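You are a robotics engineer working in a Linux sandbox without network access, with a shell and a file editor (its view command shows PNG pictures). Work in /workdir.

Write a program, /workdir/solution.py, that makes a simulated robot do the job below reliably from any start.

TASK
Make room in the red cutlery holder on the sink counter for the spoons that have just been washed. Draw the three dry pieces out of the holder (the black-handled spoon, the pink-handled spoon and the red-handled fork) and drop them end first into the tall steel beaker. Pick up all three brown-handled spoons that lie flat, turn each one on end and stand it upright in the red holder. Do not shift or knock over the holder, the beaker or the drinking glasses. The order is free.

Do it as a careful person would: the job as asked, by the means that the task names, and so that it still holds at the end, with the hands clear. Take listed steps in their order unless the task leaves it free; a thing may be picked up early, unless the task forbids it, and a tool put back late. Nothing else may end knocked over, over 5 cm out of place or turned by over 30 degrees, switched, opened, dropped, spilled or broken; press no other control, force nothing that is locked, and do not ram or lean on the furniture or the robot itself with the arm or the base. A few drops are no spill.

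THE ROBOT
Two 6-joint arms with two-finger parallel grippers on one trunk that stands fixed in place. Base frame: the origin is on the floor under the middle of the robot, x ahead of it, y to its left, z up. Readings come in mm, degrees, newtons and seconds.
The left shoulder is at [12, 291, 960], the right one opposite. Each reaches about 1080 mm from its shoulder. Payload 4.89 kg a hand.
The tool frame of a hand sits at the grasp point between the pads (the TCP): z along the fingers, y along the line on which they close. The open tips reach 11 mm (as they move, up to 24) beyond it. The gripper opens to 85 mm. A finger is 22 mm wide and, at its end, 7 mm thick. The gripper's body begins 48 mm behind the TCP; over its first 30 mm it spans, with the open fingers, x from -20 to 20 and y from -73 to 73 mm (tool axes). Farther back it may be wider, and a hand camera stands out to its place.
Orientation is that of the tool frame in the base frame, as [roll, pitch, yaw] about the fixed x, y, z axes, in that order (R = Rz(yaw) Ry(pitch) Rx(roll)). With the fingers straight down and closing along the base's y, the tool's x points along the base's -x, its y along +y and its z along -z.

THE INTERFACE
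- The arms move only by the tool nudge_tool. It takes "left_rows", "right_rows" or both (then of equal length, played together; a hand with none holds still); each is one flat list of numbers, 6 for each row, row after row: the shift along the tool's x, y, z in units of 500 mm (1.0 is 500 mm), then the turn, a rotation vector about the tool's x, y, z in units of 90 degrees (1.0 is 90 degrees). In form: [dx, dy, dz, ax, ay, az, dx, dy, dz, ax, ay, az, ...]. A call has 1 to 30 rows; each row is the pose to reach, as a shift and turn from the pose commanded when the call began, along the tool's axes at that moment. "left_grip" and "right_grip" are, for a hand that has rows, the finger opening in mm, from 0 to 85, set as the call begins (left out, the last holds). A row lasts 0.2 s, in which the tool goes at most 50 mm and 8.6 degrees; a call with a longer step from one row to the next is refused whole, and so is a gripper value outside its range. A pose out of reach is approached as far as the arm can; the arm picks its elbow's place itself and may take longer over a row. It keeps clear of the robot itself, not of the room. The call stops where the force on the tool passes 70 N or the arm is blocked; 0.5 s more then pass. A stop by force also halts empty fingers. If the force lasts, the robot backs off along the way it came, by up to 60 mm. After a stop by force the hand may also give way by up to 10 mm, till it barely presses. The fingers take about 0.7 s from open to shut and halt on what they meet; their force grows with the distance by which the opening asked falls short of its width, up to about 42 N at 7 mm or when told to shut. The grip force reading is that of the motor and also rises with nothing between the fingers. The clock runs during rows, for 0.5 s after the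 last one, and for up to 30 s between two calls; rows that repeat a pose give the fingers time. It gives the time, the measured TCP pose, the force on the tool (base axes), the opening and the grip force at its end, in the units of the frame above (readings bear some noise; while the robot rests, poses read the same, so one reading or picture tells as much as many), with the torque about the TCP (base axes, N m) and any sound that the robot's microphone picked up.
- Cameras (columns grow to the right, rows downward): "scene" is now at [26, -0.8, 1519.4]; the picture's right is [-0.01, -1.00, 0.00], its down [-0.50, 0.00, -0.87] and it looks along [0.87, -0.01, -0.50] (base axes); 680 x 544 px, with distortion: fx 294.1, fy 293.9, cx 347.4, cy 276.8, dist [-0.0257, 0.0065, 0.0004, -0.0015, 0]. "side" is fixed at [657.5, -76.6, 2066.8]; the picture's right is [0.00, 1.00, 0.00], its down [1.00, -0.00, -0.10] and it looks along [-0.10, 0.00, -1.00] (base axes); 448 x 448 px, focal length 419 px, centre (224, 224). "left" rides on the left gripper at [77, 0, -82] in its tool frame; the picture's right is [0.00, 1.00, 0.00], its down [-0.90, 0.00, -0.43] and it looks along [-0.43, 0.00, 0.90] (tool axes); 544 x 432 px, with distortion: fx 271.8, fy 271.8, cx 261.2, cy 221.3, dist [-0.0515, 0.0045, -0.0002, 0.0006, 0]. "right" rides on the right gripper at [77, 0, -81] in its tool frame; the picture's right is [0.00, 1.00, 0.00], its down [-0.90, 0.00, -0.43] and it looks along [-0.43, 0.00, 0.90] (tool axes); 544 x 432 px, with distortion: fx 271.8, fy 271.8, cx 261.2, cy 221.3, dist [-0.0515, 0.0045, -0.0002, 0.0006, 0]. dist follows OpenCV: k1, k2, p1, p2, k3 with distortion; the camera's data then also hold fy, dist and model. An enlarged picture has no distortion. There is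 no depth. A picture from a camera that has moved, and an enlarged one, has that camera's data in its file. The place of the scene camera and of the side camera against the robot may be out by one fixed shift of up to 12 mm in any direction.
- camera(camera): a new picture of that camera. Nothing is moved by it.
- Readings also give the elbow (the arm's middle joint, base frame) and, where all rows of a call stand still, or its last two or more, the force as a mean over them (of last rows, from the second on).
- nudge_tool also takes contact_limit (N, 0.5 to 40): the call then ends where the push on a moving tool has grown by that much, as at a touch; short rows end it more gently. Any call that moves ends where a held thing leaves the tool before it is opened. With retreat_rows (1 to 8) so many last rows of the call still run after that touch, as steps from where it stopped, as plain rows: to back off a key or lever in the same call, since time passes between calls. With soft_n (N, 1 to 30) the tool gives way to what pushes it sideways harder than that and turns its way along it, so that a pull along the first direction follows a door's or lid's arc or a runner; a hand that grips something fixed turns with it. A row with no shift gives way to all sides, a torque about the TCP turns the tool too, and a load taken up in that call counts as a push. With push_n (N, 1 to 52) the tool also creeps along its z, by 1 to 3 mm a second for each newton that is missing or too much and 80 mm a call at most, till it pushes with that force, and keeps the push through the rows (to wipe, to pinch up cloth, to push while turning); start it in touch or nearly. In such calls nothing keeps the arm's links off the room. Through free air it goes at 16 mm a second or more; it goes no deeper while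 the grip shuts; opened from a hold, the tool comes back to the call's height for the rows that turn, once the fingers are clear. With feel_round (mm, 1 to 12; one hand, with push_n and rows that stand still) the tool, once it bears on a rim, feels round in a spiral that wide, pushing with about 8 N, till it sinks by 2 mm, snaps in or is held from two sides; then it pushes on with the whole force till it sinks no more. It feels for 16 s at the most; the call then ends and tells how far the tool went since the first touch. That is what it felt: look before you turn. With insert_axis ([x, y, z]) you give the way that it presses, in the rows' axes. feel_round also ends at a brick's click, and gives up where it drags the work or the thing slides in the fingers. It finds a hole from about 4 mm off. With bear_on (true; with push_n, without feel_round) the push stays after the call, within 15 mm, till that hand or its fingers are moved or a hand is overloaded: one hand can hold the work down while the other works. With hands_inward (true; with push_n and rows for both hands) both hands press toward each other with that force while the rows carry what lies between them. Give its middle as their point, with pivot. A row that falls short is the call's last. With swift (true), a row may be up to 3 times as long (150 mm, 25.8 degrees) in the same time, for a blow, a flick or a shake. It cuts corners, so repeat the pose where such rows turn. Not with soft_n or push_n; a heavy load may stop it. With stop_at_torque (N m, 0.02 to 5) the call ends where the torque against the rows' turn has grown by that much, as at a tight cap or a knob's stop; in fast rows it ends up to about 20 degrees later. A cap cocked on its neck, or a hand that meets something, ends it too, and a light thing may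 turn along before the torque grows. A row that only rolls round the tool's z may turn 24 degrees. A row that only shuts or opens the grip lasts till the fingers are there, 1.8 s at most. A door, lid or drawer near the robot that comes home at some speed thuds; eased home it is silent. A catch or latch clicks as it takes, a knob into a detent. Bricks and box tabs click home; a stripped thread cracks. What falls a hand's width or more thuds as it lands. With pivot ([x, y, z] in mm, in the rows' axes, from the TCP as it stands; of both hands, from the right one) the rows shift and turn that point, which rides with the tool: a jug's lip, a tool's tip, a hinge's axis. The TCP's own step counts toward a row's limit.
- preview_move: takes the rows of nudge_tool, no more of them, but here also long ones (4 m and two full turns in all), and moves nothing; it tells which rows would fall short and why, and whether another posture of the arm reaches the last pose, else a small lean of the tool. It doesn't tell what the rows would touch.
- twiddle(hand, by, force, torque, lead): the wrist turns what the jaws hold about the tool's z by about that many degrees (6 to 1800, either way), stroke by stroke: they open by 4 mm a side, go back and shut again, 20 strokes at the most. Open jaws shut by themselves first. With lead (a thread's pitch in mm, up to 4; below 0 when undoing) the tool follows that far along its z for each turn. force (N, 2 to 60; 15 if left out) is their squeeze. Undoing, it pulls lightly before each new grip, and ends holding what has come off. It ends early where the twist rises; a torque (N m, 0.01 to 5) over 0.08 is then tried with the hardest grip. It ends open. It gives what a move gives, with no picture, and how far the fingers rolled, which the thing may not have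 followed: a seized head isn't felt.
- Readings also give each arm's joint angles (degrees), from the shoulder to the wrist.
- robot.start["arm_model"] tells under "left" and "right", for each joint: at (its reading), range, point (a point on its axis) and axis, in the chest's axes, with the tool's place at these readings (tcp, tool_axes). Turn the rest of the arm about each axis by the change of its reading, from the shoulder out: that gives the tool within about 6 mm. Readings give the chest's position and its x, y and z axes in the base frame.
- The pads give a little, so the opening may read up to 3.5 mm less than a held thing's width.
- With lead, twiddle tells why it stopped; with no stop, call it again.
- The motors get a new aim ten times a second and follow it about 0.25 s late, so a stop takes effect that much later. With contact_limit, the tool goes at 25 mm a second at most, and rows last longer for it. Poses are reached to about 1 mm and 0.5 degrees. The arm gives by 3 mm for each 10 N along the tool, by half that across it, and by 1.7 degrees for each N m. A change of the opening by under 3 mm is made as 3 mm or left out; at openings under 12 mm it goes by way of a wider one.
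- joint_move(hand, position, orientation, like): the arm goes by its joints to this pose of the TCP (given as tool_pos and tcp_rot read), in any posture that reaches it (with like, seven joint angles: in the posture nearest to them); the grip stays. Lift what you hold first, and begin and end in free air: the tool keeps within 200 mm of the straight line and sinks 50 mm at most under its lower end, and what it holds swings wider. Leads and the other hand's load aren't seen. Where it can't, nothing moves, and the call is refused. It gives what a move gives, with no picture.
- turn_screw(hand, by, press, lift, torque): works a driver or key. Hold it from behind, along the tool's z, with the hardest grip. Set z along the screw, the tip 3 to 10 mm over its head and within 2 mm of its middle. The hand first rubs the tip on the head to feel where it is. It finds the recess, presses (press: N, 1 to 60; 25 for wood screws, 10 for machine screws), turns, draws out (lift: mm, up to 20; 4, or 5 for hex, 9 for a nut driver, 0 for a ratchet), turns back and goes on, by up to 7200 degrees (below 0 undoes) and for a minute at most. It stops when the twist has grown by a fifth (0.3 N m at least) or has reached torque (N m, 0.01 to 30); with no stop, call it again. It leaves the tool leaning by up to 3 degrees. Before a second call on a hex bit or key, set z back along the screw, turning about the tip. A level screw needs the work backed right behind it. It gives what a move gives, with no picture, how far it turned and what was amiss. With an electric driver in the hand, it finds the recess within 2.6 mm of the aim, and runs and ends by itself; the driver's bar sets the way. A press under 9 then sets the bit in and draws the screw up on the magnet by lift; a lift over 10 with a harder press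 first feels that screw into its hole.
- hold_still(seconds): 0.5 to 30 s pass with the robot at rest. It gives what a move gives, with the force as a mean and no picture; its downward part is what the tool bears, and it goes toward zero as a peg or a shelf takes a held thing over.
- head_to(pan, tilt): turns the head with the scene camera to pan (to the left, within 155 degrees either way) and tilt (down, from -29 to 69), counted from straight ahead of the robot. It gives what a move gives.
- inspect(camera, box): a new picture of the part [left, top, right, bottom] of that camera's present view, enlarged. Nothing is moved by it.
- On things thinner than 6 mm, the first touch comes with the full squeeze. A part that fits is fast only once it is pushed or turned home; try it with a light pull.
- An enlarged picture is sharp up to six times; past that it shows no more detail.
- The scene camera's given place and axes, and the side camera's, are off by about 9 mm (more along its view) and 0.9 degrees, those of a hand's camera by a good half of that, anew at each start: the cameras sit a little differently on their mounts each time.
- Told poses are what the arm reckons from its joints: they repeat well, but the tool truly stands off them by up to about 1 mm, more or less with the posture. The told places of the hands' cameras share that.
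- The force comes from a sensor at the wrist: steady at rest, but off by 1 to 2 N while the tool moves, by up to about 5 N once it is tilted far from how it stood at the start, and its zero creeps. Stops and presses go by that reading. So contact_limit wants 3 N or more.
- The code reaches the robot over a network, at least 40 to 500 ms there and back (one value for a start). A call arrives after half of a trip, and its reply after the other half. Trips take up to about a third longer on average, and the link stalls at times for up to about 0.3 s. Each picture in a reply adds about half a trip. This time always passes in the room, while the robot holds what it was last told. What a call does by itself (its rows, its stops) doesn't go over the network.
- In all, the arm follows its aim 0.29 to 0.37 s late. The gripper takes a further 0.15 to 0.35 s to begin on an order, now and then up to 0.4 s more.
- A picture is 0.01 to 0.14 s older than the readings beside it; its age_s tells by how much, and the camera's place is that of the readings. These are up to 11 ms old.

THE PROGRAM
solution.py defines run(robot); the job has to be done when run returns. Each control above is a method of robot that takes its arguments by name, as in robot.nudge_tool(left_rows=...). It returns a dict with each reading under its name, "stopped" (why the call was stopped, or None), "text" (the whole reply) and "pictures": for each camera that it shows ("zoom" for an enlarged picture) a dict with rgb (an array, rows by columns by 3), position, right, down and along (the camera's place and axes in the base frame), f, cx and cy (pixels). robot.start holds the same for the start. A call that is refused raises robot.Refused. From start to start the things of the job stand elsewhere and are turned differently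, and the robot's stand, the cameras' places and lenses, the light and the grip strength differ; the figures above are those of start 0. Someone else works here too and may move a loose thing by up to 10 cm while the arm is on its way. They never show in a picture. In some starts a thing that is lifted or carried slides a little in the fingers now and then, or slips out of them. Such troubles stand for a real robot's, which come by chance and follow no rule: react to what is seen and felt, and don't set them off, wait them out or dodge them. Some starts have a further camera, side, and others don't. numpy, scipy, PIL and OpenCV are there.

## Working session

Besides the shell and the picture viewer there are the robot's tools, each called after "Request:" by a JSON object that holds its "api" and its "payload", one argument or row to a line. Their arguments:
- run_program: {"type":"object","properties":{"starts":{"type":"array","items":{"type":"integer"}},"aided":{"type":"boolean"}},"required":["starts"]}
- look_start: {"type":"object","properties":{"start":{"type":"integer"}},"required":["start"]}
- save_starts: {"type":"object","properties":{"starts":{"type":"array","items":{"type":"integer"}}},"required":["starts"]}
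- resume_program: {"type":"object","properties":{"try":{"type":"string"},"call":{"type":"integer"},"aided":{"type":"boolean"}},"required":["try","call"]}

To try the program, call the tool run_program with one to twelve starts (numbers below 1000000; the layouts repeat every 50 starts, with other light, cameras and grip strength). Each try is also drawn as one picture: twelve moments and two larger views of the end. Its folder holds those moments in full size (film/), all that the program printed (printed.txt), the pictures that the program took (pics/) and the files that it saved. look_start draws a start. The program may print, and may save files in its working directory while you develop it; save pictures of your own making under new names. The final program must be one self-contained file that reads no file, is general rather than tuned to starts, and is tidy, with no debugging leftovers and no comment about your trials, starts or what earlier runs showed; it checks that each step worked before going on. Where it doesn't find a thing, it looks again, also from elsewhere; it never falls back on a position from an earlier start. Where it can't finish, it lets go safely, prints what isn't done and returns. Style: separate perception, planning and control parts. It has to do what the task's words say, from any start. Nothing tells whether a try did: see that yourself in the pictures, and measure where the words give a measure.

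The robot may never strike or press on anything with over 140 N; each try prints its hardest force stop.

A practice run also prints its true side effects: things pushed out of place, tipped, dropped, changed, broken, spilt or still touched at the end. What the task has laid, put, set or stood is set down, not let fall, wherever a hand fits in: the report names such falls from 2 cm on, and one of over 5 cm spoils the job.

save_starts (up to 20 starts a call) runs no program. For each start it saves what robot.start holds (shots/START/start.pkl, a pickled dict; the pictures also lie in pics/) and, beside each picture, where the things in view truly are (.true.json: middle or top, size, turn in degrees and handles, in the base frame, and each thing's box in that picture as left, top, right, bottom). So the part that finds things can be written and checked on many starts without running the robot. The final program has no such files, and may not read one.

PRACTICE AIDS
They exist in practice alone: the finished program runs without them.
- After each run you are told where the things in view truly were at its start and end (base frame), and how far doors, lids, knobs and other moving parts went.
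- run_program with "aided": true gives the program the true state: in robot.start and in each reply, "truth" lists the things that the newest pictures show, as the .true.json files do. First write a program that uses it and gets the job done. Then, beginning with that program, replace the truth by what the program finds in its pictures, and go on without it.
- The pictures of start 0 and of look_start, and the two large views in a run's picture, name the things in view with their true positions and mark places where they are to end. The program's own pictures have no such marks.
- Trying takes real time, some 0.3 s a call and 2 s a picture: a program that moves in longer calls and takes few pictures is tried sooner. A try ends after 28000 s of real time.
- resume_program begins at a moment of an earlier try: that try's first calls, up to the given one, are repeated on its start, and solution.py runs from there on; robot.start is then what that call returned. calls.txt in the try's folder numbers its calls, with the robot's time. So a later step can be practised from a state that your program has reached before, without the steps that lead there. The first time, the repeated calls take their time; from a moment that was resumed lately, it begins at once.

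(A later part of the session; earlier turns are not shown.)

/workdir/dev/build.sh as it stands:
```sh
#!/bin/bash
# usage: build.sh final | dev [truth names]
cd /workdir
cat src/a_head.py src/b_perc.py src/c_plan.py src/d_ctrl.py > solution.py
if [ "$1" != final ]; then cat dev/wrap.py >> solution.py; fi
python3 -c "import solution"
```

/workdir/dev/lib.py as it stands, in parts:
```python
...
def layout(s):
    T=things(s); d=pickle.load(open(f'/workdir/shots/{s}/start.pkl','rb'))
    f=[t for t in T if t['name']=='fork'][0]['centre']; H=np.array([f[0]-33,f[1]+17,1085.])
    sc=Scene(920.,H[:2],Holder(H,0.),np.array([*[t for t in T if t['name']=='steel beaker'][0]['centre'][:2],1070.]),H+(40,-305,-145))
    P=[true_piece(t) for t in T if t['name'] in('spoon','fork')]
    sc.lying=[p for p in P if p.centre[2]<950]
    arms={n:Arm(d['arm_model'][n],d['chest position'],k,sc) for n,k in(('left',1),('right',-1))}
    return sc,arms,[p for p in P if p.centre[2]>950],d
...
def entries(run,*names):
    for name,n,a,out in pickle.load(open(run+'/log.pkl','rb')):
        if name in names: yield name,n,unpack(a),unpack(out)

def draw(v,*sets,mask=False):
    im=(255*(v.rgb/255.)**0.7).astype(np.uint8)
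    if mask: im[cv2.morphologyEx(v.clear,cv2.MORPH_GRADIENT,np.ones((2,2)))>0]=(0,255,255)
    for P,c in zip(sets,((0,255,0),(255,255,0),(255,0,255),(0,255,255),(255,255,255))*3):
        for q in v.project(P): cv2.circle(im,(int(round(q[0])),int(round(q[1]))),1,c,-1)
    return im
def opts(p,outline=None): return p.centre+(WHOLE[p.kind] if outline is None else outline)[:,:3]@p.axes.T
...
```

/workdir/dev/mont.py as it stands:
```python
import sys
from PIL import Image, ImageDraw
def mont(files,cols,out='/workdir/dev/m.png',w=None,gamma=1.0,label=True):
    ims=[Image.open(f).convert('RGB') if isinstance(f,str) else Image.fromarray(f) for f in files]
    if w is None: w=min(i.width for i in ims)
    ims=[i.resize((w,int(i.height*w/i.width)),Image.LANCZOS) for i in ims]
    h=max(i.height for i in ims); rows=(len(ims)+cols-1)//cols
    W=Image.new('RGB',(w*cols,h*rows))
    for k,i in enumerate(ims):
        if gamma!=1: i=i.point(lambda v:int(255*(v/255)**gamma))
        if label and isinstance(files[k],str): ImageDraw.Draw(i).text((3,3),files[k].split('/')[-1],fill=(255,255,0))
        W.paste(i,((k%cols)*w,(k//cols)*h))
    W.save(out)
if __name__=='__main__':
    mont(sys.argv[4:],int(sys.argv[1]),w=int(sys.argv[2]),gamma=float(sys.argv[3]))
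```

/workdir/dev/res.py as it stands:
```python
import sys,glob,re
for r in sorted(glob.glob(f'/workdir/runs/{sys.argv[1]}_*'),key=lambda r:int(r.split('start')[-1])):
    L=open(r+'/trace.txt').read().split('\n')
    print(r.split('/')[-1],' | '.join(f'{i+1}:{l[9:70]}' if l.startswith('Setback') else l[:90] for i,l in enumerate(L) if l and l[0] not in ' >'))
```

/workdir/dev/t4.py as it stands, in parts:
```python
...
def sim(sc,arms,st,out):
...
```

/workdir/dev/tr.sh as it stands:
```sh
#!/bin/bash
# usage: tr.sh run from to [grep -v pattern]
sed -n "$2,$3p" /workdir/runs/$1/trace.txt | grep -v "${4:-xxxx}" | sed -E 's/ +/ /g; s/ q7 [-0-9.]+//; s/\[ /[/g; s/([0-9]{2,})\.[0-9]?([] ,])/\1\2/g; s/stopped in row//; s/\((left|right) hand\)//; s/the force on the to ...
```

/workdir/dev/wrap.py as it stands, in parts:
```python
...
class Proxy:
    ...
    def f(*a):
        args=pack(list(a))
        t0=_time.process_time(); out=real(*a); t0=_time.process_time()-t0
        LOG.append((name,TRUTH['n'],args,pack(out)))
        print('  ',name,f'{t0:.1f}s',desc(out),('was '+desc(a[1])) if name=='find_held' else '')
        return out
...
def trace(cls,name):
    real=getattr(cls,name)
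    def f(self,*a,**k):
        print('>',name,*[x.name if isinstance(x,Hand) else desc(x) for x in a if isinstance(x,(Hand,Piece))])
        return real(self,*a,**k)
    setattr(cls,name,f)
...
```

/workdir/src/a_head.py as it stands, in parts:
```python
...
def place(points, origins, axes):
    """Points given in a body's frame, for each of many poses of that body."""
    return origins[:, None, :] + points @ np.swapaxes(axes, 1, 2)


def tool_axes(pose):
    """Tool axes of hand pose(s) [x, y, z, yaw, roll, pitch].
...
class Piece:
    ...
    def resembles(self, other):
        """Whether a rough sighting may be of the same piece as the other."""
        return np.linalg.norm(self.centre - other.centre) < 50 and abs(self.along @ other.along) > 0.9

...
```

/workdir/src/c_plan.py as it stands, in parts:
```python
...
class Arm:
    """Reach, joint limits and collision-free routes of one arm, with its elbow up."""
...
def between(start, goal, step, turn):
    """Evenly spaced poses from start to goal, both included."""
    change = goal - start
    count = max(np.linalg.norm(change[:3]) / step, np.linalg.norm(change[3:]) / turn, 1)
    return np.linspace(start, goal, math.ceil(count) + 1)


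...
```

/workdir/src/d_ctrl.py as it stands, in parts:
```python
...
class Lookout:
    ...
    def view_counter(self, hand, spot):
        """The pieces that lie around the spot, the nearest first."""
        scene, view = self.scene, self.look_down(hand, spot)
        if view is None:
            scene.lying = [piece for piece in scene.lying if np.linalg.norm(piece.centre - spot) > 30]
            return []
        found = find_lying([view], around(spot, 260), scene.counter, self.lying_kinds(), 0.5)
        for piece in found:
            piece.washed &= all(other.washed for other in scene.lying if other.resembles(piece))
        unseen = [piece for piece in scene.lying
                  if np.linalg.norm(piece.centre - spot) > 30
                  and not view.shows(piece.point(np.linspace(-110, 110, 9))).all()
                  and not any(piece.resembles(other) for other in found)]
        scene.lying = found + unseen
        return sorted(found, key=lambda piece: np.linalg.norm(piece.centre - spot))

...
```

Request:
{"api": "run_program", "payload": {
  "starts": [1,9,11,18,19,21],
  "aided": true
}}

```text
start 1: the program ran to its end; ended at 761 s after 290 calls; force stops 0; side effects: none; picture: runs/015_start1/film.png
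truly, at the start (base frame, mm): spoon middle [841.0, 1.0, 1011.0], turned -1.0 degrees; steel beaker middle [604.0, -376.0, 995.0], turned -99.0 degrees; fork middle [873.0, 3.0, 1016.0], turned 0.0 degrees; spoon middle [854.0, 39.0, 1013.0], turned 16.0 degrees; spoon middle [764.0, 310.0, 927.0], turned 175.0 degrees; cutlery holder top [840.0, 20.0, 924.0], turned -90.0 degrees; spoon middle [620.0, -96.0, 924.0], turned 14.0 degrees; spoon middle [602.0, -225.0, 924.0], turned 35.0 degrees
truly, at the end (base frame, mm): spoon middle [621.0, -401.0, 1016.0], turned -36.0 degrees; steel beaker middle [604.0, -376.0, 995.0], turned -99.0 degrees; fork middle [631.0, -378.0, 1015.0], turned -34.0 degrees; spoon middle [613.0, -381.0, 1014.0], turned -30.0 degrees; spoon middle [857.0, 65.0, 1013.0], turned -7.0 degrees; cutlery holder top [840.0, 20.0, 924.0], turned -90.0 degrees; spoon middle [855.0, -10.0, 1014.0], turned 2.0 degrees; spoon middle [861.0, -27.0, 1014.0], turned 1.0 degrees
truly, parts that move: kitchen tap handle turns from 0 (shut) to 90 (open) degrees: -0 at the start, -0 to -0 on the way, -0 at the end; kitchen tap spout turns from -30 (shut) to 30 (open) degrees: 0 at the start, 0 to 0 on the way, 0 at the end
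TEST drop 2 spoon
Setback: a spoon slipped out of the fingers
Done.

start 9: the program ran to its end; ended at 717 s after 276 calls; force stops 0; side effects: none; picture: runs/015_start9/film.png
truly, at the start (base frame, mm): spoon middle [791.0, -49.0, 1011.0], turned -1.0 degrees; steel beaker middle [606.0, -428.0, 995.0], turned 9.0 degrees; fork middle [823.0, -47.0, 1016.0], turned 0.0 degrees; spoon middle [804.0, -12.0, 1013.0], turned 16.0 degrees; spoon middle [824.0, 275.0, 927.0], turned 140.0 degrees; cutlery holder top [790.0, -30.0, 924.0], turned -90.0 degrees; spoon middle [580.0, 10.0, 924.0], turned 0.0 degrees; spoon middle [563.0, -137.0, 924.0], turned 177.0 degrees
truly, at the end (base frame, mm): spoon middle [623.0, -463.0, 1017.0], turned -5.0 degrees; steel beaker middle [606.0, -428.0, 995.0], turned 9.0 degrees; fork middle [618.0, -433.0, 1014.0], turned -25.0 degrees; spoon middle [633.0, -431.0, 1016.0], turned -31.0 degrees; spoon middle [814.0, 14.0, 1015.0], turned -6.0 degrees; cutlery holder top [790.0, -30.0, 924.0], turned -90.0 degrees; spoon middle [804.0, -1.0, 1014.0], turned -4.0 degrees; spoon middle [816.0, -79.0, 1015.0], turned 0.0 degrees
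truly, parts that move: kitchen tap handle turns from 0 (shut) to 90 (open) degrees: -0 at the start, -0 to -0 on the way, -0 at the end; kitchen tap spout turns from -30 (shut) to 30 (open) degrees: 0 at the start, 0 to 0 on the way, 0 at the end
TEST drop 3 fork
Setback: a fork slipped out of the fingers
Setback: a spoon slipped out of the fingers
Done.

start 11: the program ran to its end; ended at 907 s after 317 calls; force stops 0; side effects: none; picture: runs/015_start11/film.png
truly, at the start (base frame, mm): spoon middle [791.0, 1.0, 1011.0], turned -1.0 degrees; steel beaker middle [604.0, -286.0, 995.0], turned 102.0 degrees; fork middle [823.0, 3.0, 1016.0], turned 0.0 degrees; spoon middle [804.0, 39.0, 1013.0], turned 16.0 degrees; spoon middle [638.0, 326.0, 927.0], turned 90.0 degrees; spoon middle [580.0, 60.0, 924.0], turned 0.0 degrees; spoon middle [619.0, -96.0, 924.0], turned 124.0 degrees
truly, at the end (base frame, mm): spoon middle [626.0, -305.0, 1016.0], turned -20.0 degrees; steel beaker middle [604.0, -286.0, 995.0], turned 101.0 degrees; fork middle [630.0, -286.0, 1015.0], turned -38.0 degrees; spoon middle [612.0, -292.0, 1015.0], turned -29.0 degrees; spoon middle [813.0, 67.0, 1014.0], turned 0.0 degrees; spoon middle [811.0, -27.0, 1014.0], turned 3.0 degrees; spoon middle [805.0, 45.0, 1014.0], turned -11.0 degrees
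truly, parts that move: kitchen tap handle turns from 0 (shut) to 90 (open) degrees: -0 at the start, -0 to -0 on the way, -0 at the end; kitchen tap spout turns from -30 (shut) to 30 (open) degrees: 0 at the start, 0 to 0 on the way, 0 at the end
TEST drop 2 spoon
Setback: a spoon slipped out of the fingers
Setback: a piece is not where it was seen
Setback: the left arm has no free way
Setback: the left arm has no free way
Setback: the left arm has no free way
Done.

start 18: the program ran to its end; ended at 717 s after 278 calls; force stops 0; side effects: none; picture: runs/015_start18/film.png
truly, at the start (base frame, mm): spoon middle [791.0, -49.0, 1011.0], turned -1.0 degrees; steel beaker middle [612.0, -404.0, 995.0], turned -115.0 degrees; fork middle [823.0, -47.0, 1016.0], turned 0.0 degrees; spoon middle [804.0, -11.0, 1013.0], turned 16.0 degrees; spoon middle [639.0, 379.0, 927.0], turned 75.0 degrees; spoon middle [594.0, 32.0, 924.0], turned 179.0 degrees; spoon middle [639.0, -218.0, 924.0], turned -70.0 degrees
truly, at the end (base frame, mm): spoon middle [624.0, -431.0, 1016.0], turned -49.0 degrees; steel beaker middle [612.0, -405.0, 995.0], turned -114.0 degrees; fork middle [624.0, -411.0, 1014.0], turned -29.0 degrees; spoon middle [638.0, -406.0, 1015.0], turned -34.0 degrees; spoon middle [811.0, 16.0, 1014.0], turned -5.0 degrees; spoon middle [811.0, -77.0, 1014.0], turned 3.0 degrees; spoon middle [608.0, -431.0, 1016.0], turned -32.0 degrees
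truly, parts that move: kitchen tap handle turns from 0 (shut) to 90 (open) degrees: -0 at the start, -0 to -0 on the way, -0 at the end; kitchen tap spout turns from -30 (shut) to 30 (open) degrees: 0 at the start, 0 to 0 on the way, 0 at the end
TEST drop 3 fork
Setback: a fork slipped out of the fingers
Not done: a washed spoon is not in the holder

start 19: the program ran to its end; ended at 695 s after 237 calls; force stops 0; side effects: none; picture: runs/015_start19/film.png
truly, at the start (base frame, mm): spoon middle [841.0, 1.0, 1011.0], turned -1.0 degrees; steel beaker middle [685.0, -376.0, 995.0], turned -9.0 degrees; fork middle [873.0, 3.0, 1016.0], turned 0.0 degrees; spoon middle [854.0, 38.0, 1013.0], turned 16.0 degrees; spoon middle [729.0, 333.0, 927.0], turned 164.0 degrees; spoon middle [630.0, 60.0, 924.0], turned 0.0 degrees; spoon middle [661.0, -94.0, 924.0], turned 86.0 degrees
truly, at the end (base frame, mm): spoon middle [703.0, -400.0, 1016.0], turned -28.0 degrees; steel beaker middle [684.0, -378.0, 995.0], turned -6.0 degrees; fork middle [618.0, -251.0, 929.0], turned -59.0 degrees; spoon middle [709.0, -375.0, 1016.0], turned -26.0 degrees; spoon middle [865.0, 68.0, 1015.0], turned 0.0 degrees; spoon middle [855.0, 53.0, 1014.0], turned 2.0 degrees; spoon middle [866.0, -24.0, 1015.0], turned 11.0 degrees
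truly, parts that move: kitchen tap handle turns from 0 (shut) to 90 (open) degrees: -0 at the start, -0 to -0 on the way, -0 at the end; kitchen tap spout turns from -30 (shut) to 30 (open) degrees: 0 at the start, 0 to 0 on the way, 0 at the end
TEST drop 3 fork
Setback: a fork slipped out of the fingers
Setback: a piece is not where it was seen
Not done: a dry fork is not in the beaker

start 21: the program ran to its end; ended at 755 s after 286 calls; force stops 0; side effects: none; picture: runs/015_start21/film.png
truly, at the start (base frame, mm): spoon middle [791.0, 51.0, 1011.0], turned -1.0 degrees; steel beaker middle [538.0, -255.0, 995.0], turned -175.0 degrees; fork middle [823.0, 53.0, 1016.0], turned 0.0 degrees; spoon middle [804.0, 89.0, 1013.0], turned 16.0 degrees; spoon middle [708.0, 325.0, 927.0], turned 79.0 degrees; spoon middle [516.0, 163.0, 924.0], turned -79.0 degrees; spoon middle [592.0, -52.0, 924.0], turned 27.0 degrees
truly, at the end (base frame, mm): spoon middle [556.0, -277.0, 1016.0], turned -36.0 degrees; steel beaker middle [538.0, -255.0, 995.0], turned -175.0 degrees; fork middle [549.0, -261.0, 1014.0], turned -31.0 degrees; spoon middle [564.0, -251.0, 1015.0], turned -23.0 degrees; spoon middle [814.0, 112.0, 1015.0], turned -18.0 degrees; spoon middle [807.0, 26.0, 1013.0], turned 9.0 degrees; spoon middle [804.0, 100.0, 1014.0], turned -1.0 degrees
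truly, parts that move: kitchen tap handle turns from 0 (shut) to 90 (open) degrees: -0 at the start, -0 to -0 on the way, -0 at the end; kitchen tap spout turns from -30 (shut) to 30 (open) degrees: 0 at the start, 0 to 0 on the way, 0 at the end
TEST drop 3 fork
Setback: a fork slipped out of the fingers
Setback: the fingers closed to 15 mm instead of 30 mm
Done.
```

```bash
cd /workdir && python3 dev/res.py 015 | cut -c1-250; for s in 18 19; do echo == $s; n=$(grep -n "TEST" runs/015_start$s/trace.txt | cut -d: -f1); dev/tr.sh 015_start$s $n 900 "#\|find_hold\|find_beak\|> pick\|> draw\|find_held" | grep "lying\|fork\|stee\|Setb\|standing" | awk '!s[$0]++' | head -24; done
```

```text
015_start1 TEST drop 2 spoon | 75:a spoon slipped out of the fingers | Done.
015_start9 TEST drop 3 fork | 102:a fork slipped out of the fingers | 209:a spoon slipped out of the fingers | Done.
015_start11 TEST drop 2 spoon | 73:a spoon slipped out of the fingers | 218:a piece is not where it was seen | 270:the left arm has no free way | 285:the left arm has no free way | 299:the left arm has no free way | Done.
015_start18 TEST drop 3 fork | 104:a fork slipped out of the fingers | Not done: a washed spoon is not in the holder
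015_start19 TEST drop 3 fork | 104:a fork slipped out of the fingers | 253:a piece is not where it was seen | Not done: a dry fork is not in the beaker
015_start21 TEST drop 3 fork | 107:a fork slipped out of the fingers | 182:the fingers closed to 15 mm instead of 30 mm | Done.
== 18
TEST drop 3 fork
Setback: a fork slipped out of the fingers
 T fork(609,-263,924 y-88 t0 f920) spoo(639,-218,924 y-71 t0 f920)
 find_standing 3.7s 
 find_standing 5.2s 
 find_standing 4.4s 
> view_lying right spoonB[618 26 925 ] y178 e0 s0.79
 find_lying 5.2s spoonB[594 31 924] y179 e0 s0.70 
> view_lying right fork[611 -240 923] y-91 e0 s0.69
 find_lying 4.6s spoonB[637 -217 924] y-71 e0 s0.81; fork[608 -262 924] y-88 e0 s0.77 
> view_lying right fork[554 -131 923] y-118 e0 s0.77
 T fork(554,-133,924 y-118 t0 f920)
 find_lying 4.7s fork[553 -132 924] y-118 e0 s0.79; spoonB[637 -216 924] y-70 e0 s0.78 
 T fork(554,-133,968 y-119 t0 f964)
 T fork(613,-260,1075 y-91 t57 f996)
 T fork(598,-399,1211 y-176 t91 f1118)
 T fork(611,-405,1016 y-34 t83 f924)
> view_lying right spoon[637 -216 924] y-70 e0 s0.78
 T spoo(624,-431,1016 y-49 t80 f924) fork(624,-411,1014 y-29 t74 f924) spoo(639,-406,1015 y-34 t77 f923)
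 find_lying 5.3s spoonB[638 -217 924] y-71 e0 s0.86 
> view_lying right spoon[638 -217 923] y-161 e0 s0.86
 find_lying 5.3s spoonB[638 -218 924] y-162 e0 s0.71 
> view_lying left spoonB[665 375 925 ] y74 e0 s0.64
 find_lying 5.3s spoonB[638 379 925] y75 e0 s0.78 
== 19
TEST drop 3 fork
Setback: a fork slipped out of the fingers
 T spoo(703,-400,1016 y-28 t81 f924) fork(618,-251,929 y-59 t90 f918) spoo(709,-375,1016 y-26 t80 f924)
 find_standing 2.9s 
 find_standing 5.3s 
 find_standing 5.4s 
> view_lying right spoonB[638 -93 925 ] y86 e0 s0.62
 find_lying 5.0s spoonB[630 58 924] y-0 e0 s0.82; spoonB[660 -95 924] y86 e0 s0.81 
> view_lying left spoonB[709 329 925 ] y163 e0 s0.66
 find_lying 4.8s spoonB[730 332 924] y165 e0 s0.80 
> view_lying left spoonB[630 58 924] y-0 e0 s0.82
 find_lying 4.8s spoonB[628 60 924] y-0 e0 s0.74 
> view_lying left spoonB[647 6.1 923] y-150 e0 s0.74
 find_lying 5.1s spoonB[647 5. 924] y-150 e0 s0.72 
> view_lying right fork[599 -234 923] y-60 e0 s0.68
 find_lying 4.1s 
Setback: a piece is not where it was seen
 find_lying 14.3s spoonB[992 242 924] y-93 e0 s0.52; spoonB[600 -252 924] y-64 e0 s0.41; spoonB[931 -526 924] y154 e0 s0.35; spoonB[737 -240 924] y89 e0 s0.34 
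 find_lying 4.9s 
 find_lying 5.1s 
 find_lying 4.7s 
 find_lying 5.0s 
 find_lying 4.6s 
 find_lying 4.8s 
```

```bash
cd /workdir && for r in runs/*/trace.txt; do n=$(grep -n "held thing left" $r | cut -d: -f1); for k in $n; do d=$(basename $(dirname $r)); echo == $d; W=60 dev/tr.sh $d $((k-3)) $k "T \|find_" ; done; done; dev/tr.sh 015_start11 255 272
```

```text
== 009_start5
 #185 t342 l [599 387 946 -110 0. 0.3] o 30 F [0.3, -0.6, 1.
 #186 t343 l [601 387 947 -110 -0.1 -0.2] o 30 F [0.3, 0.3, 
 #187 t344 l [601 387 947 -110 -0.1 -0.2] o 14 F [0.2, 0.1, 
 #188 t345 l [600 387 988 -109 0.2 0.2] o 0.0 F [0.2, -0.1, 
== 009_start7
 #67 t108 r [800 3.1 1153 0. 0.2 52] o 27 F [-0.5, -1.3, -1.
 #69 t111 r [820 3.3 1109 0. 0.2 52 ] o 27 F [-0.6, -0.9, -1
 #70 t113 r [820 3.3 1109 0. 0.2 52 ] o 19 F [-0.4, -0.6, -1
 #71 t114 r [808 -3.3 1171 -2.5 -0.2 53] o 0.0 F [-0.7, -1.3
== 011_start5
 #60 t157 r [595 -320 1324 -29 -0.1 72 ] o 29 F [-0.4, 1.6, 
 #61 t162 r [599 -321 1238 -30 -0.1 69] o 29 F [-1.2, 0.9, 4
 #62 t166 r [603 -325 1150 -29 0.3 68 ] o 0.0 F [-1.2, 1.2, 
== 011_start7
 #190 t509 r [581 -25 943 7.6 0. 0.2] o 14 F [-0.2, -0.1, 0.
 #191 t510 r [581 -25 988 8.1 0.1 -0.3] o 14 F [-0.6, 0.6, -
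> lay_down
 #192 t511 r [582 -25 988 6.7 -0.4 -0.4] o 0.0 F [0.0, 0.5, 
== 011_start7
 #472 t1135 r [647 -139 942 -30 -0.1 -0.1] o 30 F [-0.8, 1.6
 #473 t1136 r [647 -139 943 -31 -0.2 -0.1] o 30 F [-0.5, 2.3
 #474 t1138 r [647 -139 943 -31 -0.2 -0.1] o 14 F [-0.6, 2.1
 #475 t1139 r [646 -140 987 -31 0.6 -0. ] o 0.0 F [-1.1, 1.9
== 011_start7
 #657 t1515 r [534 -136 940 -26 0. -0.2] o 46 F [-0.6, 1.5, 
 #658 t1517 r [534 -137 943 -26 0.2 0.3] o 46 F [-0.5, 1.9, 
 #659 t1518 r [534 -137 943 -26 0.2 0.3] o 30 F [-0.5, 1.9, 
 #660 t1520 r [534 -136 986 -26 -0.4 0.1] o 0.0 F [-0.1, 1.9
== 013_start14
 #116 t292 r [594 -9.2 946 92 0.3 -32] o 30 F [-1.3, -0.2, 0
 #117 t294 r [594 -9.1 988 92 -0. -32] o 30 F [-0.4, -0.2, -
> deliver
 #118 t298 r [577 -3.1 1048 170 -0.2 -6.5] o 0.0 F [-0.2, -0
== 014_start16
 #98 t254 r [609 -73 944 141 0. -32] o 46 F [0.4, -0.5, 1.7]
 #99 t255 r [609 -72 946 140 0.3 -31] o 46 F [0.2, -0.1, 0.7
 #100 t257 r [609 -72 946 140 0.3 -31] o 30 F [0.4, -0.3, 0.
 #101 t259 r [609 -73 989 141 0. -32] o 0.0 F [0.2, -0.4, 0.
== 014_start2
 #29 t81 r [790 2.3 1151 -4. -0.8 51] o 39 F [-0.2, 2.2, -1.
 #30 t84 r [813 1.4 1110 -4. -0.8 51] o 39 F [0.1, 2.0, -0.5
 #31 t86 r [813 1.5 1110 -4. -0.8 52] o 30 F [0.0, 1.8, -0.6
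 #32 t87 r [800 -3.8 1176 -6.7 -0.6 58] o 0.0 F [0.2, 2.3, -
== 015_start9
 #162 t390 l [563 9. 943 -179 0. -0.2] o 30 F [0.4, -0.8, 2.
 #163 t391 l [563 8.9 944 -179 0. -0.2] o 30 F [-0.1, -0.7, 
 #164 t392 l [563 9.8 944 -179 0. 0.3] o 14 F [-0.6, -1.1, 0
 #165 t393 l [562 9.1 987 -179 0. -0.3] o 0.0 F [-0.1, -0.5,
 #203 t547 l [530 -163 946 -152 0.1 -32 ] o 30 F [0.1, -2.0, 0.7] 
 #204 t548 l [530 -163 988 -152 0.1 -32 ] o 30 F [0.1, -1.8, -0.1] 
> deliver
 #205 t553 l [601 -65 1098 94 0.3 15] o 30 F [-0.1, -0.9, -0.5] 
 #206 t558 l [658 20 1116 0.1 -0.1 56 ] o 30 F [-0.4, -2.7, 1.4] 
 T spoo(672,19,1041 y3 t84 f948)
 find_holder 1.1s [790 20 1085 ] y0.1 
 T spoo(672,19,1041 y4 t84 f949)
 find_held 0.4s spoonB[671 19 1038] y3 e84 s0.65 was spoonB[677 20 1038] y3 e88 s0.64
 has_brown_handle 0.0s False 
 #209 t566 l [577 -34 1080 55 0.2 5.1] o 30 F [0.4, -0.8, -0.3] 
 #210 t571 l [591 -106 1099 173 -0.1 16] o 30 F [0.0, 0.6, -1.3] 
 #211 t575 l [603 -166 1152 -90 0.2 25] o 30 F [-0.5, 0.9, -1.2] 
 T spoo(604,-140,1081 y-90 t54 f1004)
 find_beaker 0.5s [603 -286 1070 ] 
Setback: the left arm has no free way
> deliver
 #213 t583 l [590 -101 1098 166 -0.3 15] o 30 F [-0.4, 0.0, -0.6] 
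```

```bash
cd /workdir/dev && cat > m5.py <<'E'
from lib import *
ims=[]
for r,lo,hi in (('015_start19',240,256),('015_start11',205,220),('015_start21',160,182)):
    L=open(f'/workdir/runs/{r}/trace.txt').read().split('\n')
    k=max(i for i in range(lo,hi) if L[i].startswith('   find_lying') and any('Setback' in x for x in L[i:hi]))
    idx=sum(l.startswith('   find_lying') for l in L[:k])
    name,n,a,out=list(entries('/workdir/runs/'+r,'find_lying'))[idx]
    v=a[0][0]; ims.append(draw(v,*[opts(p) for p in out])); print(r,n,[(t['name'],t['centre'],t['yaw'],t['tilt']) for t in v.truth if t['name'] in('spoon','fork') and t['centre'][2]<990])
mont(ims,3)
E
python3 m5.py
```

```text
015_start19 199 [('fork', [618.0, -251.0, 929.0], -59.0, 90)]
015_start11 169 [('spoon', [604.0, -131.0, 930.0], -92.0, 5), ('spoon', [619.0, -96.0, 924.0], 124.0, 0)]
015_start21 138 [('fork', [611.0, -132.0, 924.0], -118.0, 0), ('spoon', [516.0, 163.0, 924.0], -79.0, 0), ('spoon', [592.0, -52.0, 924.0], 27.0, 0)]
```

View /workdir/dev/m.png

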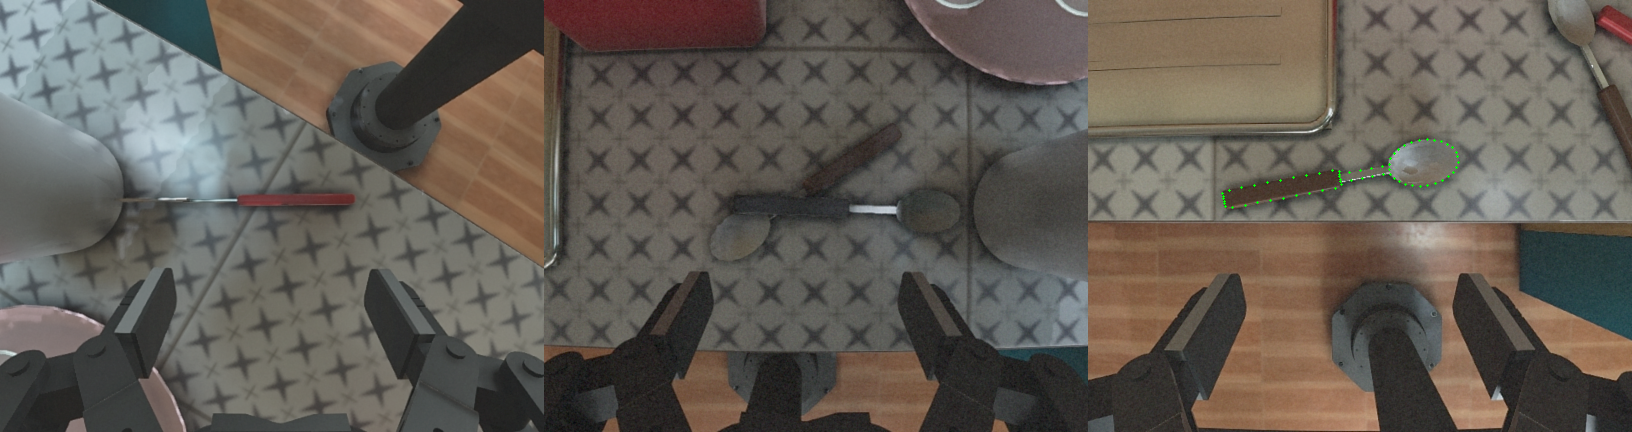

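```bash
cd /workdir && python3 - <<'E'
p='src/d_ctrl.py'; s=open(p).read()
a="""            piece.washed &= all(other.washed for other in scene.lying if other.resembles(piece))
"""
assert a in s
s=s.replace(a,"""            piece.washed &= all(other.washed for other in scene.lying
                                if other.kind == piece.kind and other.resembles(piece))
""")
open(p,'w').write(s)
E
cd dev; cat > t7.py <<'E'
from t4 import *
real=Arm.route; X=[]; W=[]
def route(self,a,b,f):
    r=real(self,a,b,f)
    if r and len(f)>6 and sys._getframe(1).f_code.co_name=='go':
        P=np.vstack([between(u,v,34,7)[1:] for u,v in zip(r,r[1:])])
        c=place(f[6:,:3].mean(0)[None],P[:,:3],tool_axes(P))[:,0]
        x=c[:,0]-self.scene.origin[0]+300; X.extend(x); W.append((sys._getframe(1).f_locals['tag'],(x<30).sum(),(np.linalg.norm((c-self.scene.tray)[:,:2],axis=1)<125).sum(),len(x)))
    return r
Arm.route=route
for s in range(0,30,2):
    sc,arms,st,d=layout(s); sim(sc,arms,st,[])
X=np.array(X); print([(t,round((X<t).mean(),3)) for t in(0,30,60,90)])
for t in {w[0] for w in W}: print(t,np.sum([w[1:] for w in W if w[0]==t],0))
E
python3 t7.py
```

```text
[(0, np.float64(0.004)), (30, np.float64(0.013)), (60, np.float64(0.064)), (90, np.float64(0.19))]
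hview [  11    0 1598]
bview [  3   0 854]
lay [  0   0 350]
entry [  39    0 1246]
```

```bash
cd /workdir && dev/build.sh dev
```

```text
(no output)
```

Request:
{"api": "run_program", "payload": {
  "starts": [22,23,24,25,26,27,28,29],
  "aided": true
}}

```text
start 22: the program ran to its end; ended at 454 s after 193 calls; force stops 0; side effects: none; picture: runs/016_start22/film.png
truly, at the start (base frame, mm): spoon middle [741.0, -49.0, 1011.0], turned -1.0 degrees; steel beaker middle [495.0, -376.0, 995.0], turned -149.0 degrees; fork middle [773.0, -47.0, 1016.0], turned 0.0 degrees; spoon middle [754.0, -11.0, 1013.0], turned 16.0 degrees; spoon middle [684.0, 228.0, 927.0], turned -123.0 degrees; cutlery holder top [740.0, -30.0, 924.0], turned -90.0 degrees; spoon middle [523.0, -6.0, 924.0], turned 140.0 degrees; spoon middle [500.0, -182.0, 924.0], turned 21.0 degrees
truly, at the end (base frame, mm): spoon middle [518.0, -404.0, 1017.0], turned -6.0 degrees; steel beaker middle [495.0, -376.0, 995.0], turned -149.0 degrees; fork middle [503.0, -379.0, 1015.0], turned -28.0 degrees; spoon middle [520.0, -373.0, 1016.0], turned -27.0 degrees; spoon middle [762.0, 15.0, 1014.0], turned -7.0 degrees; cutlery holder top [740.0, -30.0, 924.0], turned -90.0 degrees; spoon middle [764.0, -77.0, 1014.0], turned 0.0 degrees; spoon middle [756.0, -64.0, 1014.0], turned -3.0 degrees
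Done.

start 23: the program ran to its end; ended at 557 s after 206 calls; force stops 0; side effects: none; picture: runs/016_start23/film.png
truly, at the start (base frame, mm): spoon middle [791.0, -49.0, 1011.0], turned -1.0 degrees; steel beaker middle [573.0, -344.0, 995.0], turned -29.0 degrees; fork middle [823.0, -47.0, 1016.0], turned 0.0 degrees; spoon middle [804.0, -11.0, 1013.0], turned 16.0 degrees; spoon middle [638.0, 193.0, 927.0], turned 39.0 degrees; spoon middle [557.0, 20.0, 924.0], turned -15.0 degrees; spoon middle [613.0, -133.0, 924.0], turned 61.0 degrees
truly, at the end (base frame, mm): spoon middle [592.0, -366.0, 1016.0], turned -34.0 degrees; steel beaker middle [573.0, -344.0, 995.0], turned -29.0 degrees; fork middle [582.0, -347.0, 1015.0], turned -30.0 degrees; spoon middle [598.0, -342.0, 1016.0], turned -27.0 degrees; spoon middle [817.0, 19.0, 1015.0], turned 0.0 degrees; spoon middle [816.0, -72.0, 1015.0], turned 11.0 degrees; spoon middle [805.0, -62.0, 1014.0], turned 0.0 degrees
Done.

start 24: the program ran to its end; ended at 539 s after 234 calls; force stops 0; side effects: none; picture: runs/016_start24/film.png
truly, at the start (base frame, mm): spoon middle [741.0, -49.0, 1011.0], turned -1.0 degrees; steel beaker middle [549.0, -470.0, 995.0], turned 103.0 degrees; fork middle [773.0, -47.0, 1016.0], turned 0.0 degrees; spoon middle [754.0, -11.0, 1013.0], turned 16.0 degrees; spoon middle [658.0, 384.0, 927.0], turned 85.0 degrees; spoon middle [575.0, -205.0, 924.0], turned -90.0 degrees; spoon middle [530.0, -54.0, 924.0], turned 167.0 degrees
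truly, at the end (base frame, mm): spoon middle [549.0, -456.0, 1010.0], turned 81.0 degrees; steel beaker middle [549.0, -470.0, 995.0], turned 103.0 degrees; fork middle [576.0, -473.0, 1015.0], turned -36.0 degrees; spoon middle [550.0, -502.0, 1033.0], turned 24.0 degrees; spoon middle [756.0, 3.0, 1014.0], turned 5.0 degrees; spoon middle [765.0, 16.0, 1015.0], turned 0.0 degrees; spoon middle [765.0, -77.0, 1015.0], turned 0.0 degrees
truly, parts that move: kitchen tap handle turns from 0 (shut) to 90 (open) degrees: -0 at the start, -0 to -0 on the way, -0 at the end; kitchen tap spout turns from -30 (shut) to 30 (open) degrees: 0 at the start, 0 to 0 on the way, 0 at the end
Setback: a spoon slipped out of the fingers
Setback: a spoon slipped out of the fingers
Setback: something was in the way 85 mm above the goal
Done.

start 25: the program ran to its end; ended at 494 s after 204 calls; force stops 0; side effects: none; picture: runs/016_start25/film.png
truly, at the start (base frame, mm): spoon middle [841.0, 1.0, 1011.0], turned -1.0 degrees; steel beaker middle [661.0, -384.0, 995.0], turned 143.0 degrees; fork middle [873.0, 3.0, 1016.0], turned 0.0 degrees; spoon middle [854.0, 38.0, 1013.0], turned 16.0 degrees; spoon middle [759.0, 412.0, 927.0], turned 24.0 degrees; spoon middle [657.0, 81.0, 924.0], turned 176.0 degrees; spoon middle [646.0, -50.0, 924.0], turned -42.0 degrees
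truly, at the end (base frame, mm): spoon middle [681.0, -408.0, 1016.0], turned -27.0 degrees; steel beaker middle [660.0, -386.0, 995.0], turned 146.0 degrees; fork middle [667.0, -391.0, 1015.0], turned -30.0 degrees; spoon middle [685.0, -384.0, 1016.0], turned -25.0 degrees; spoon middle [855.0, 48.0, 1014.0], turned -1.0 degrees; cutlery holder top [840.0, 20.0, 924.0], turned -90.0 degrees; spoon middle [865.0, -26.0, 1015.0], turned 1.0 degrees; spoon middle [866.0, 69.0, 1015.0], turned 3.0 degrees
truly, parts that move: kitchen tap handle turns from 0 (shut) to 90 (open) degrees: -0 at the start, -0 to -0 on the way, -0 at the end; kitchen tap spout turns from -30 (shut) to 30 (open) degrees: 0 at the start, 0 to 0 on the way, 0 at the end
Done.

start 26: the program ran to its end; ended at 454 s after 191 calls; force stops 0; side effects: none; picture: runs/016_start26/film.png
truly, at the start (base frame, mm): spoon middle [741.0, 1.0, 1011.0], turned -1.0 degrees; steel beaker middle [516.0, -293.0, 995.0], turned -77.0 degrees; fork middle [773.0, 3.0, 1016.0], turned 0.0 degrees; spoon middle [754.0, 39.0, 1013.0], turned 16.0 degrees; spoon middle [679.0, 356.0, 927.0], turned 143.0 degrees; cutlery holder top [740.0, 20.0, 924.0], turned -90.0 degrees; spoon middle [550.0, 32.0, 924.0], turned -129.0 degrees; spoon middle [543.0, -113.0, 924.0], turned -24.0 degrees; drinking glass middle [760.0, -227.0, 970.0], turned -90.0 degrees
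truly, at the end (base frame, mm): spoon middle [535.0, -314.0, 1016.0], turned -30.0 degrees; steel beaker middle [516.0, -293.0, 995.0], turned -77.0 degrees; fork middle [525.0, -297.0, 1015.0], turned -32.0 degrees; spoon middle [541.0, -293.0, 1015.0], turned -32.0 degrees; spoon middle [765.0, 69.0, 1015.0], turned 0.0 degrees; cutlery holder top [740.0, 20.0, 924.0], turned -90.0 degrees; spoon middle [765.0, -29.0, 1015.0], turned 0.0 degrees; spoon middle [755.0, 58.0, 1015.0], turned 10.0 degrees
Done.

start 27: the program ran to its end; ended at 537 s after 221 calls; force stops 0; side effects: none; picture: runs/016_start27/film.png
truly, at the start (base frame, mm): spoon middle [741.0, 1.0, 1011.0], turned -1.0 degrees; steel beaker middle [577.0, -310.0, 995.0], turned -113.0 degrees; fork middle [773.0, 3.0, 1016.0], turned 0.0 degrees; spoon middle [754.0, 39.0, 1013.0], turned 16.0 degrees; spoon middle [684.0, 414.0, 927.0], turned 114.0 degrees; spoon middle [564.0, 45.0, 924.0], turned -10.0 degrees; spoon middle [542.0, -61.0, 924.0], turned 3.0 degrees; drinking glass middle [760.0, -227.0, 970.0], turned -90.0 degrees
truly, at the end (base frame, mm): spoon middle [598.0, -330.0, 1016.0], turned -27.0 degrees; steel beaker middle [577.0, -310.0, 995.0], turned -114.0 degrees; fork middle [587.0, -316.0, 1015.0], turned -33.0 degrees; spoon middle [603.0, -310.0, 1015.0], turned -33.0 degrees; spoon middle [752.0, 53.0, 1014.0], turned 4.0 degrees; cutlery holder top [740.0, 20.0, 924.0], turned -90.0 degrees; spoon middle [761.0, 64.0, 1014.0], turned -7.0 degrees; spoon middle [761.0, -25.0, 1014.0], turned 7.0 degrees
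truly, parts that move: kitchen tap handle turns from 0 (shut) to 90 (open) degrees: -0 at the start, -0 to -0 on the way, -0 at the end; kitchen tap spout turns from -30 (shut) to 30 (open) degrees: 0 at the start, 0 to 0 on the way, 0 at the end
Done.

start 28: the program ran to its end; ended at 646 s after 247 calls; force stops 0; side effects: none; picture: runs/016_start28/film.png
truly, at the start (base frame, mm): spoon middle [791.0, 1.0, 1011.0], turned -1.0 degrees; steel beaker middle [566.0, -450.0, 995.0], turned 126.0 degrees; fork middle [823.0, 3.0, 1016.0], turned 0.0 degrees; spoon middle [804.0, 38.0, 1013.0], turned 16.0 degrees; spoon middle [796.0, 371.0, 927.0], turned 94.0 degrees; cutlery holder top [790.0, 20.0, 924.0], turned -90.0 degrees; spoon middle [550.0, 41.0, 924.0], turned 1.0 degrees; spoon middle [553.0, -86.0, 924.0], turned 60.0 degrees
truly, at the end (base frame, mm): spoon middle [576.0, -479.0, 1016.0], turned -54.0 degrees; steel beaker middle [566.0, -450.0, 995.0], turned 126.0 degrees; fork middle [577.0, -458.0, 1014.0], turned -31.0 degrees; spoon middle [593.0, -453.0, 1015.0], turned -36.0 degrees; spoon middle [816.0, 66.0, 1015.0], turned -6.0 degrees; cutlery holder top [790.0, 20.0, 924.0], turned -90.0 degrees; spoon middle [806.0, 52.0, 1015.0], turned 0.0 degrees; spoon middle [815.0, -30.0, 1015.0], turned 0.0 degrees
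truly, parts that move: kitchen tap handle turns from 0 (shut) to 90 (open) degrees: -0 at the start, -0 to -0 on the way, -0 at the end; kitchen tap spout turns from -30 (shut) to 30 (open) degrees: 0 at the start, 0 to 0 on the way, 0 at the end
Setback: a spoon slipped out of the fingers
Done.

start 29: the program ran to its end; ended at 570 s after 209 calls; force stops 0; side effects: none; picture: runs/016_start29/film.png
truly, at the start (base frame, mm): spoon middle [741.0, 1.0, 1011.0], turned -1.0 degrees; steel beaker middle [528.0, -172.0, 995.0], turned 48.0 degrees; fork middle [773.0, 3.0, 1016.0], turned 0.0 degrees; spoon middle [754.0, 39.0, 1013.0], turned 16.0 degrees; spoon middle [624.0, 302.0, 927.0], turned -50.0 degrees; spoon middle [530.0, 60.0, 924.0], turned 0.0 degrees; spoon middle [530.0, -20.0, 924.0], turned 0.0 degrees
truly, at the end (base frame, mm): spoon middle [554.0, -191.0, 1016.0], turned -12.0 degrees; steel beaker middle [528.0, -172.0, 995.0], turned 48.0 degrees; fork middle [537.0, -180.0, 1014.0], turned -36.0 degrees; spoon middle [553.0, -164.0, 1016.0], turned -18.0 degrees; spoon middle [766.0, 68.0, 1015.0], turned 0.0 degrees; cutlery holder top [740.0, 20.0, 924.0], turned -90.0 degrees; spoon middle [761.0, -24.0, 1014.0], turned 6.0 degrees; spoon middle [755.0, 52.0, 1014.0], turned 1.0 degrees
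Setback: the right hand has no room to take a lying spoon
Done.
```

```bash
cd /workdir && python3 dev/res.py 016 | grep "24\|29"; n=$(grep -n "slipped" runs/016_start24/trace.txt | head -1| cut -d: -f1); W=150 dev/tr.sh 016_start24 $((n-4)) $((n+80)) "find_\| o 8[45] " | grep -v "^ #.*[0-9]\] $"; echo; n=$(grep -n "stee(" runs/016_start25/trace.txt | sed -n 2p | cut -d: -f1); dev/tr.sh 016_start25 $((n-10)) $((n+2))
```

```text
016_start24 64:a spoon slipped out of the fingers | 77:a spoon slipped out of the fingers | 134:something was in the way 85 mm above the goal | Done.
016_start29 117:the right hand has no room to take a lying spoon | Done.
 #53 t126 r [750 1.5 1190 1.7 -0.6 58] o 0.0 F [-3.7, -1.2, -0.6]  6 : the held thing left the tool; the commanded pose is now the measured one 
Setback: a spoon slipped out of the fingers
> draw
 T spoo(776,-1,1017 y2 t86 f924)
 #62 t149 r [759 2.5 1164 -0.9 0.3 52] o 0.0 F [-2.7, -1.5, -0.4]  5 : the held thing left the tool; the commanded pose is now the measured one 
Setback: a spoon slipped out of the fingers
> draw
 T spoo(775,4,1016 y-133 t90 f924)
 T spoo(775,4,1016 y-176 t90 f924)
> deliver
 T fork(736,-70,1209 y167 t91 f1116) spoo(775,4,1016 y15 t90 f924)
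 T fork(549,-310,1067 y-90 t58 f986)
 T fork(563,-464,1212 y144 t93 f1119)
 #82 t202 r [572 -468 1111 -30 0. 49] o 19 F [-2.2, 0.0, -0.1]  11 : TOUCH
 T fork(571,-468,1016 y-30 t82 f924)
> draw
 T fork(576,-473,1015 y-36 t78 f924)
> deliver
 T spoo(735,11,1209 y-10 t87 f1116)
 T spoo(549,-320,1063 y-90 t63 f979)
 T spoo(542,-464,1209 y163 t91 f1116)
 #102 t244 r [542 -465 1196 -30 -0.3 46] o 30 F [-2.4, 0.3, -0.2]  6 : TOUCH
Setback: something was in the way 85 mm above the goal
> deliver
 T spoo(548,-465,1007 y83 t119 f924) spoo(545,-468,1240 y-27 t84 f1148)
 T spoo(549,-321,1060 y-90 t66 f974)

 #34 t87 r [660 -263 1151 -90 0. 24] o 30 F [1.0, 0.4, -0.8] 
 T spoo(661,-199,1074 y-90 t40 f1011)
 find_beaker 0.6s [660 -384 1070] 
 #36 t92 r [649 -394 1312 -30 0. 75] o 30 F [-0.4, -2.2, 1.7] 
 T spoo(666,-404,1213 y-178 t90 f1121)
 find_held 0.3s spoon[666 -404 1209] y-142 e90 s0.78 was spoon[665 -403 1210 ] y-132 e90 s0.75
 #38 t93 r [650 -393 1312 -30 0. 75] o 30 F [-0.6, -2.3, 1.4] 
 #39 t98 r [661 -399 1224 -30 0.2 71] o 30 F [0.1, -1.7, 0.8] 
 #40 t102 r [673 -407 1135 -30 -0. 66] o 30 F [-0.4, -2.0, 0.8] 
 #41 t105 r [672 -406 1116 -30 -0.1 67] o 30 F [-0.2, -1.0, 1.3]  12 : TOUCH
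 T spoo(677,-409,1016 y-32 t82 f924) stee(660,-385,995 y144 t0 f920)
 find_beaker 0.4s None 
 #43 t107 r [673 -406 1116 -30 -0.1 67] o 38 F [-0.4, -2.0, 1.3] 
```

```bash
cd /workdir && W=170 dev/tr.sh 016_start24 46 62 "find_"; W=170 dev/tr.sh 016_start24 140 160 "find_"; grep find_standing runs/016_start24/trace.txt | cut -c1-150; dev/tr.sh 016_start29 110 124 "#"
```

```text
 #40 t98 r [556 -495 1135 -44 -0. 67] o 30 F [-3.4, 0.4, -0.1] 
 #41 t99 r [556 -495 1135 -44 -0. 67] o 30 F [-3.1, 0.5, 0.2]  2 : TOUCH
 T spoo(560,-499,1034 y-42 t82 f941)
 #43 t101 r [557 -495 1135 -44 -0. 67] o 38 F [-3.3, 0.7, -0.7] 
 #44 t102 r [532 -471 1190 -44 -0. 67] o 38 F [-3.4, 0.5, -1.2] 
> draw
 #45 t106 r [609 -62 1093 5.8 0.2 65] o 85 F [-3.8, -2.1, -0.4] 
 T spoo(546,-465,1007 y85 t119 f924)
 #47 t108 r [616 -13 1133 -7.7 0. 47] o 85 F [-3.2, -0.5, -0.7] 
 #49 t117 r [616 -13 1133 -7.6 0.1 47] o 39 F [-3.1, -0.7, -0.7] 
 #50 t119 r [746 -7.7 1152 5. -1. 51] o 39 F [-3.5, -1.2, -0.1] 
 #51 t122 r [769 -5. 1109 5.2 -1.1 51] o 39 F [-3.2, -1.2, -0.2] 
 #52 t124 r [769 -5. 1109 5.2 -1.1 51] o 30 F [-3.2, -1.3, 0.1] 
 T spoo(549,-321,1060 y-90 t66 f974)
 #107 t256 r [543 -386 1301 -166 -0.1 32] o 30 F [1.4, 0.3, -0.6] 
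 #108 t260 r [533 -440 1303 89 -0.3 41] o 30 F [-0.5, -2.2, -0.2] 
 #109 t264 r [524 -491 1304 -14 -0.2 51] o 30 F [-2.9, -0.1, -1.0] 
 T spoo(541,-496,1207 y162 t93 f1115)
 #111 t265 r [522 -492 1311 -15 0.1 48] o 30 F [-3.1, -0.2, -1.0] 
 #112 t270 r [537 -495 1219 -14 0.1 44] o 30 F [-2.8, -0.2, -0.6] 
 #113 t274 r [549 -499 1132 -15 -0.2 40] o 30 F [-2.5, -0.1, -0.2] 
 #114 t275 r [549 -499 1132 -15 -0.2 40] o 30 F [-2.4, -0.1, 0.6]  3 : TOUCH
 T spoo(549,-456,1010 y81 t114 f924) spoo(548,-499,1034 y-12 t82 f942)
 #116 t277 r [549 -499 1132 -15 -0.2 40] o 38 F [-2.5, 0.0, -0.2] 
 #117 t279 r [515 -490 1186 -15 -0.2 40] o 38 F [-2.3, -0.3, -0.5] 
> pick
> view_lying right spoonB[533 -59 925 ] y168 e0 s0.81
 #118 t283 r [504 -108 1037 60 0.1 25] o 85 F [-0.7, -1.8, -0.3] 
 T spoo(550,-502,1033 y24 t86 f939)
 #120 t287 r [504 -109 1037 60 0.1 25] o 45 F [-0.8, -1.5, -0.6] 
   find_standing 6.5s spoon[ 753.5  -11.7 1013.1] y16 e72 s0.93; spoon[ 739.9  -48.6 1011. ] y-3 e68 s0.86 
   find_standing 6.0s spoon[ 753.3  -11.4 1012.8] y15 e71 s0.93; fork[ 772.5  -47.1 1016.8] y0 e81 s0.90 
   find_standing 6.1s fork[ 772.2  -46.9 1016.8] y-0 e81 s0.90; spoon[ 775.6   -1.  1017.8] y2 e88 s0.88 
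   find_standing 9.3s fork[ 772.4  -46.8 1016.8] y-2 e81 s0.78; spoon[ 776.4    4.7 1017.7] y-168 e87 s0.77 
   find_standing 2.9s spoon[ 775.2    4.  1017.7] y-166 e87 s0.82 
> pick
> view_lying right spoonB[533 -36 925 ] y-1 e0 s0.72
 T fork(537,-180,1014 y-36 t75 f924) spoo(553,-164,1016 y-18 t79 f924)
 find_lying 2.7s spoonB[529 58 925] y0 e0 s0.79; spoonB[529 -20 925] y-0 e0 s0.68 
Setback: the right hand has no room to take a lying spoon
> pick
> calibrate left
```

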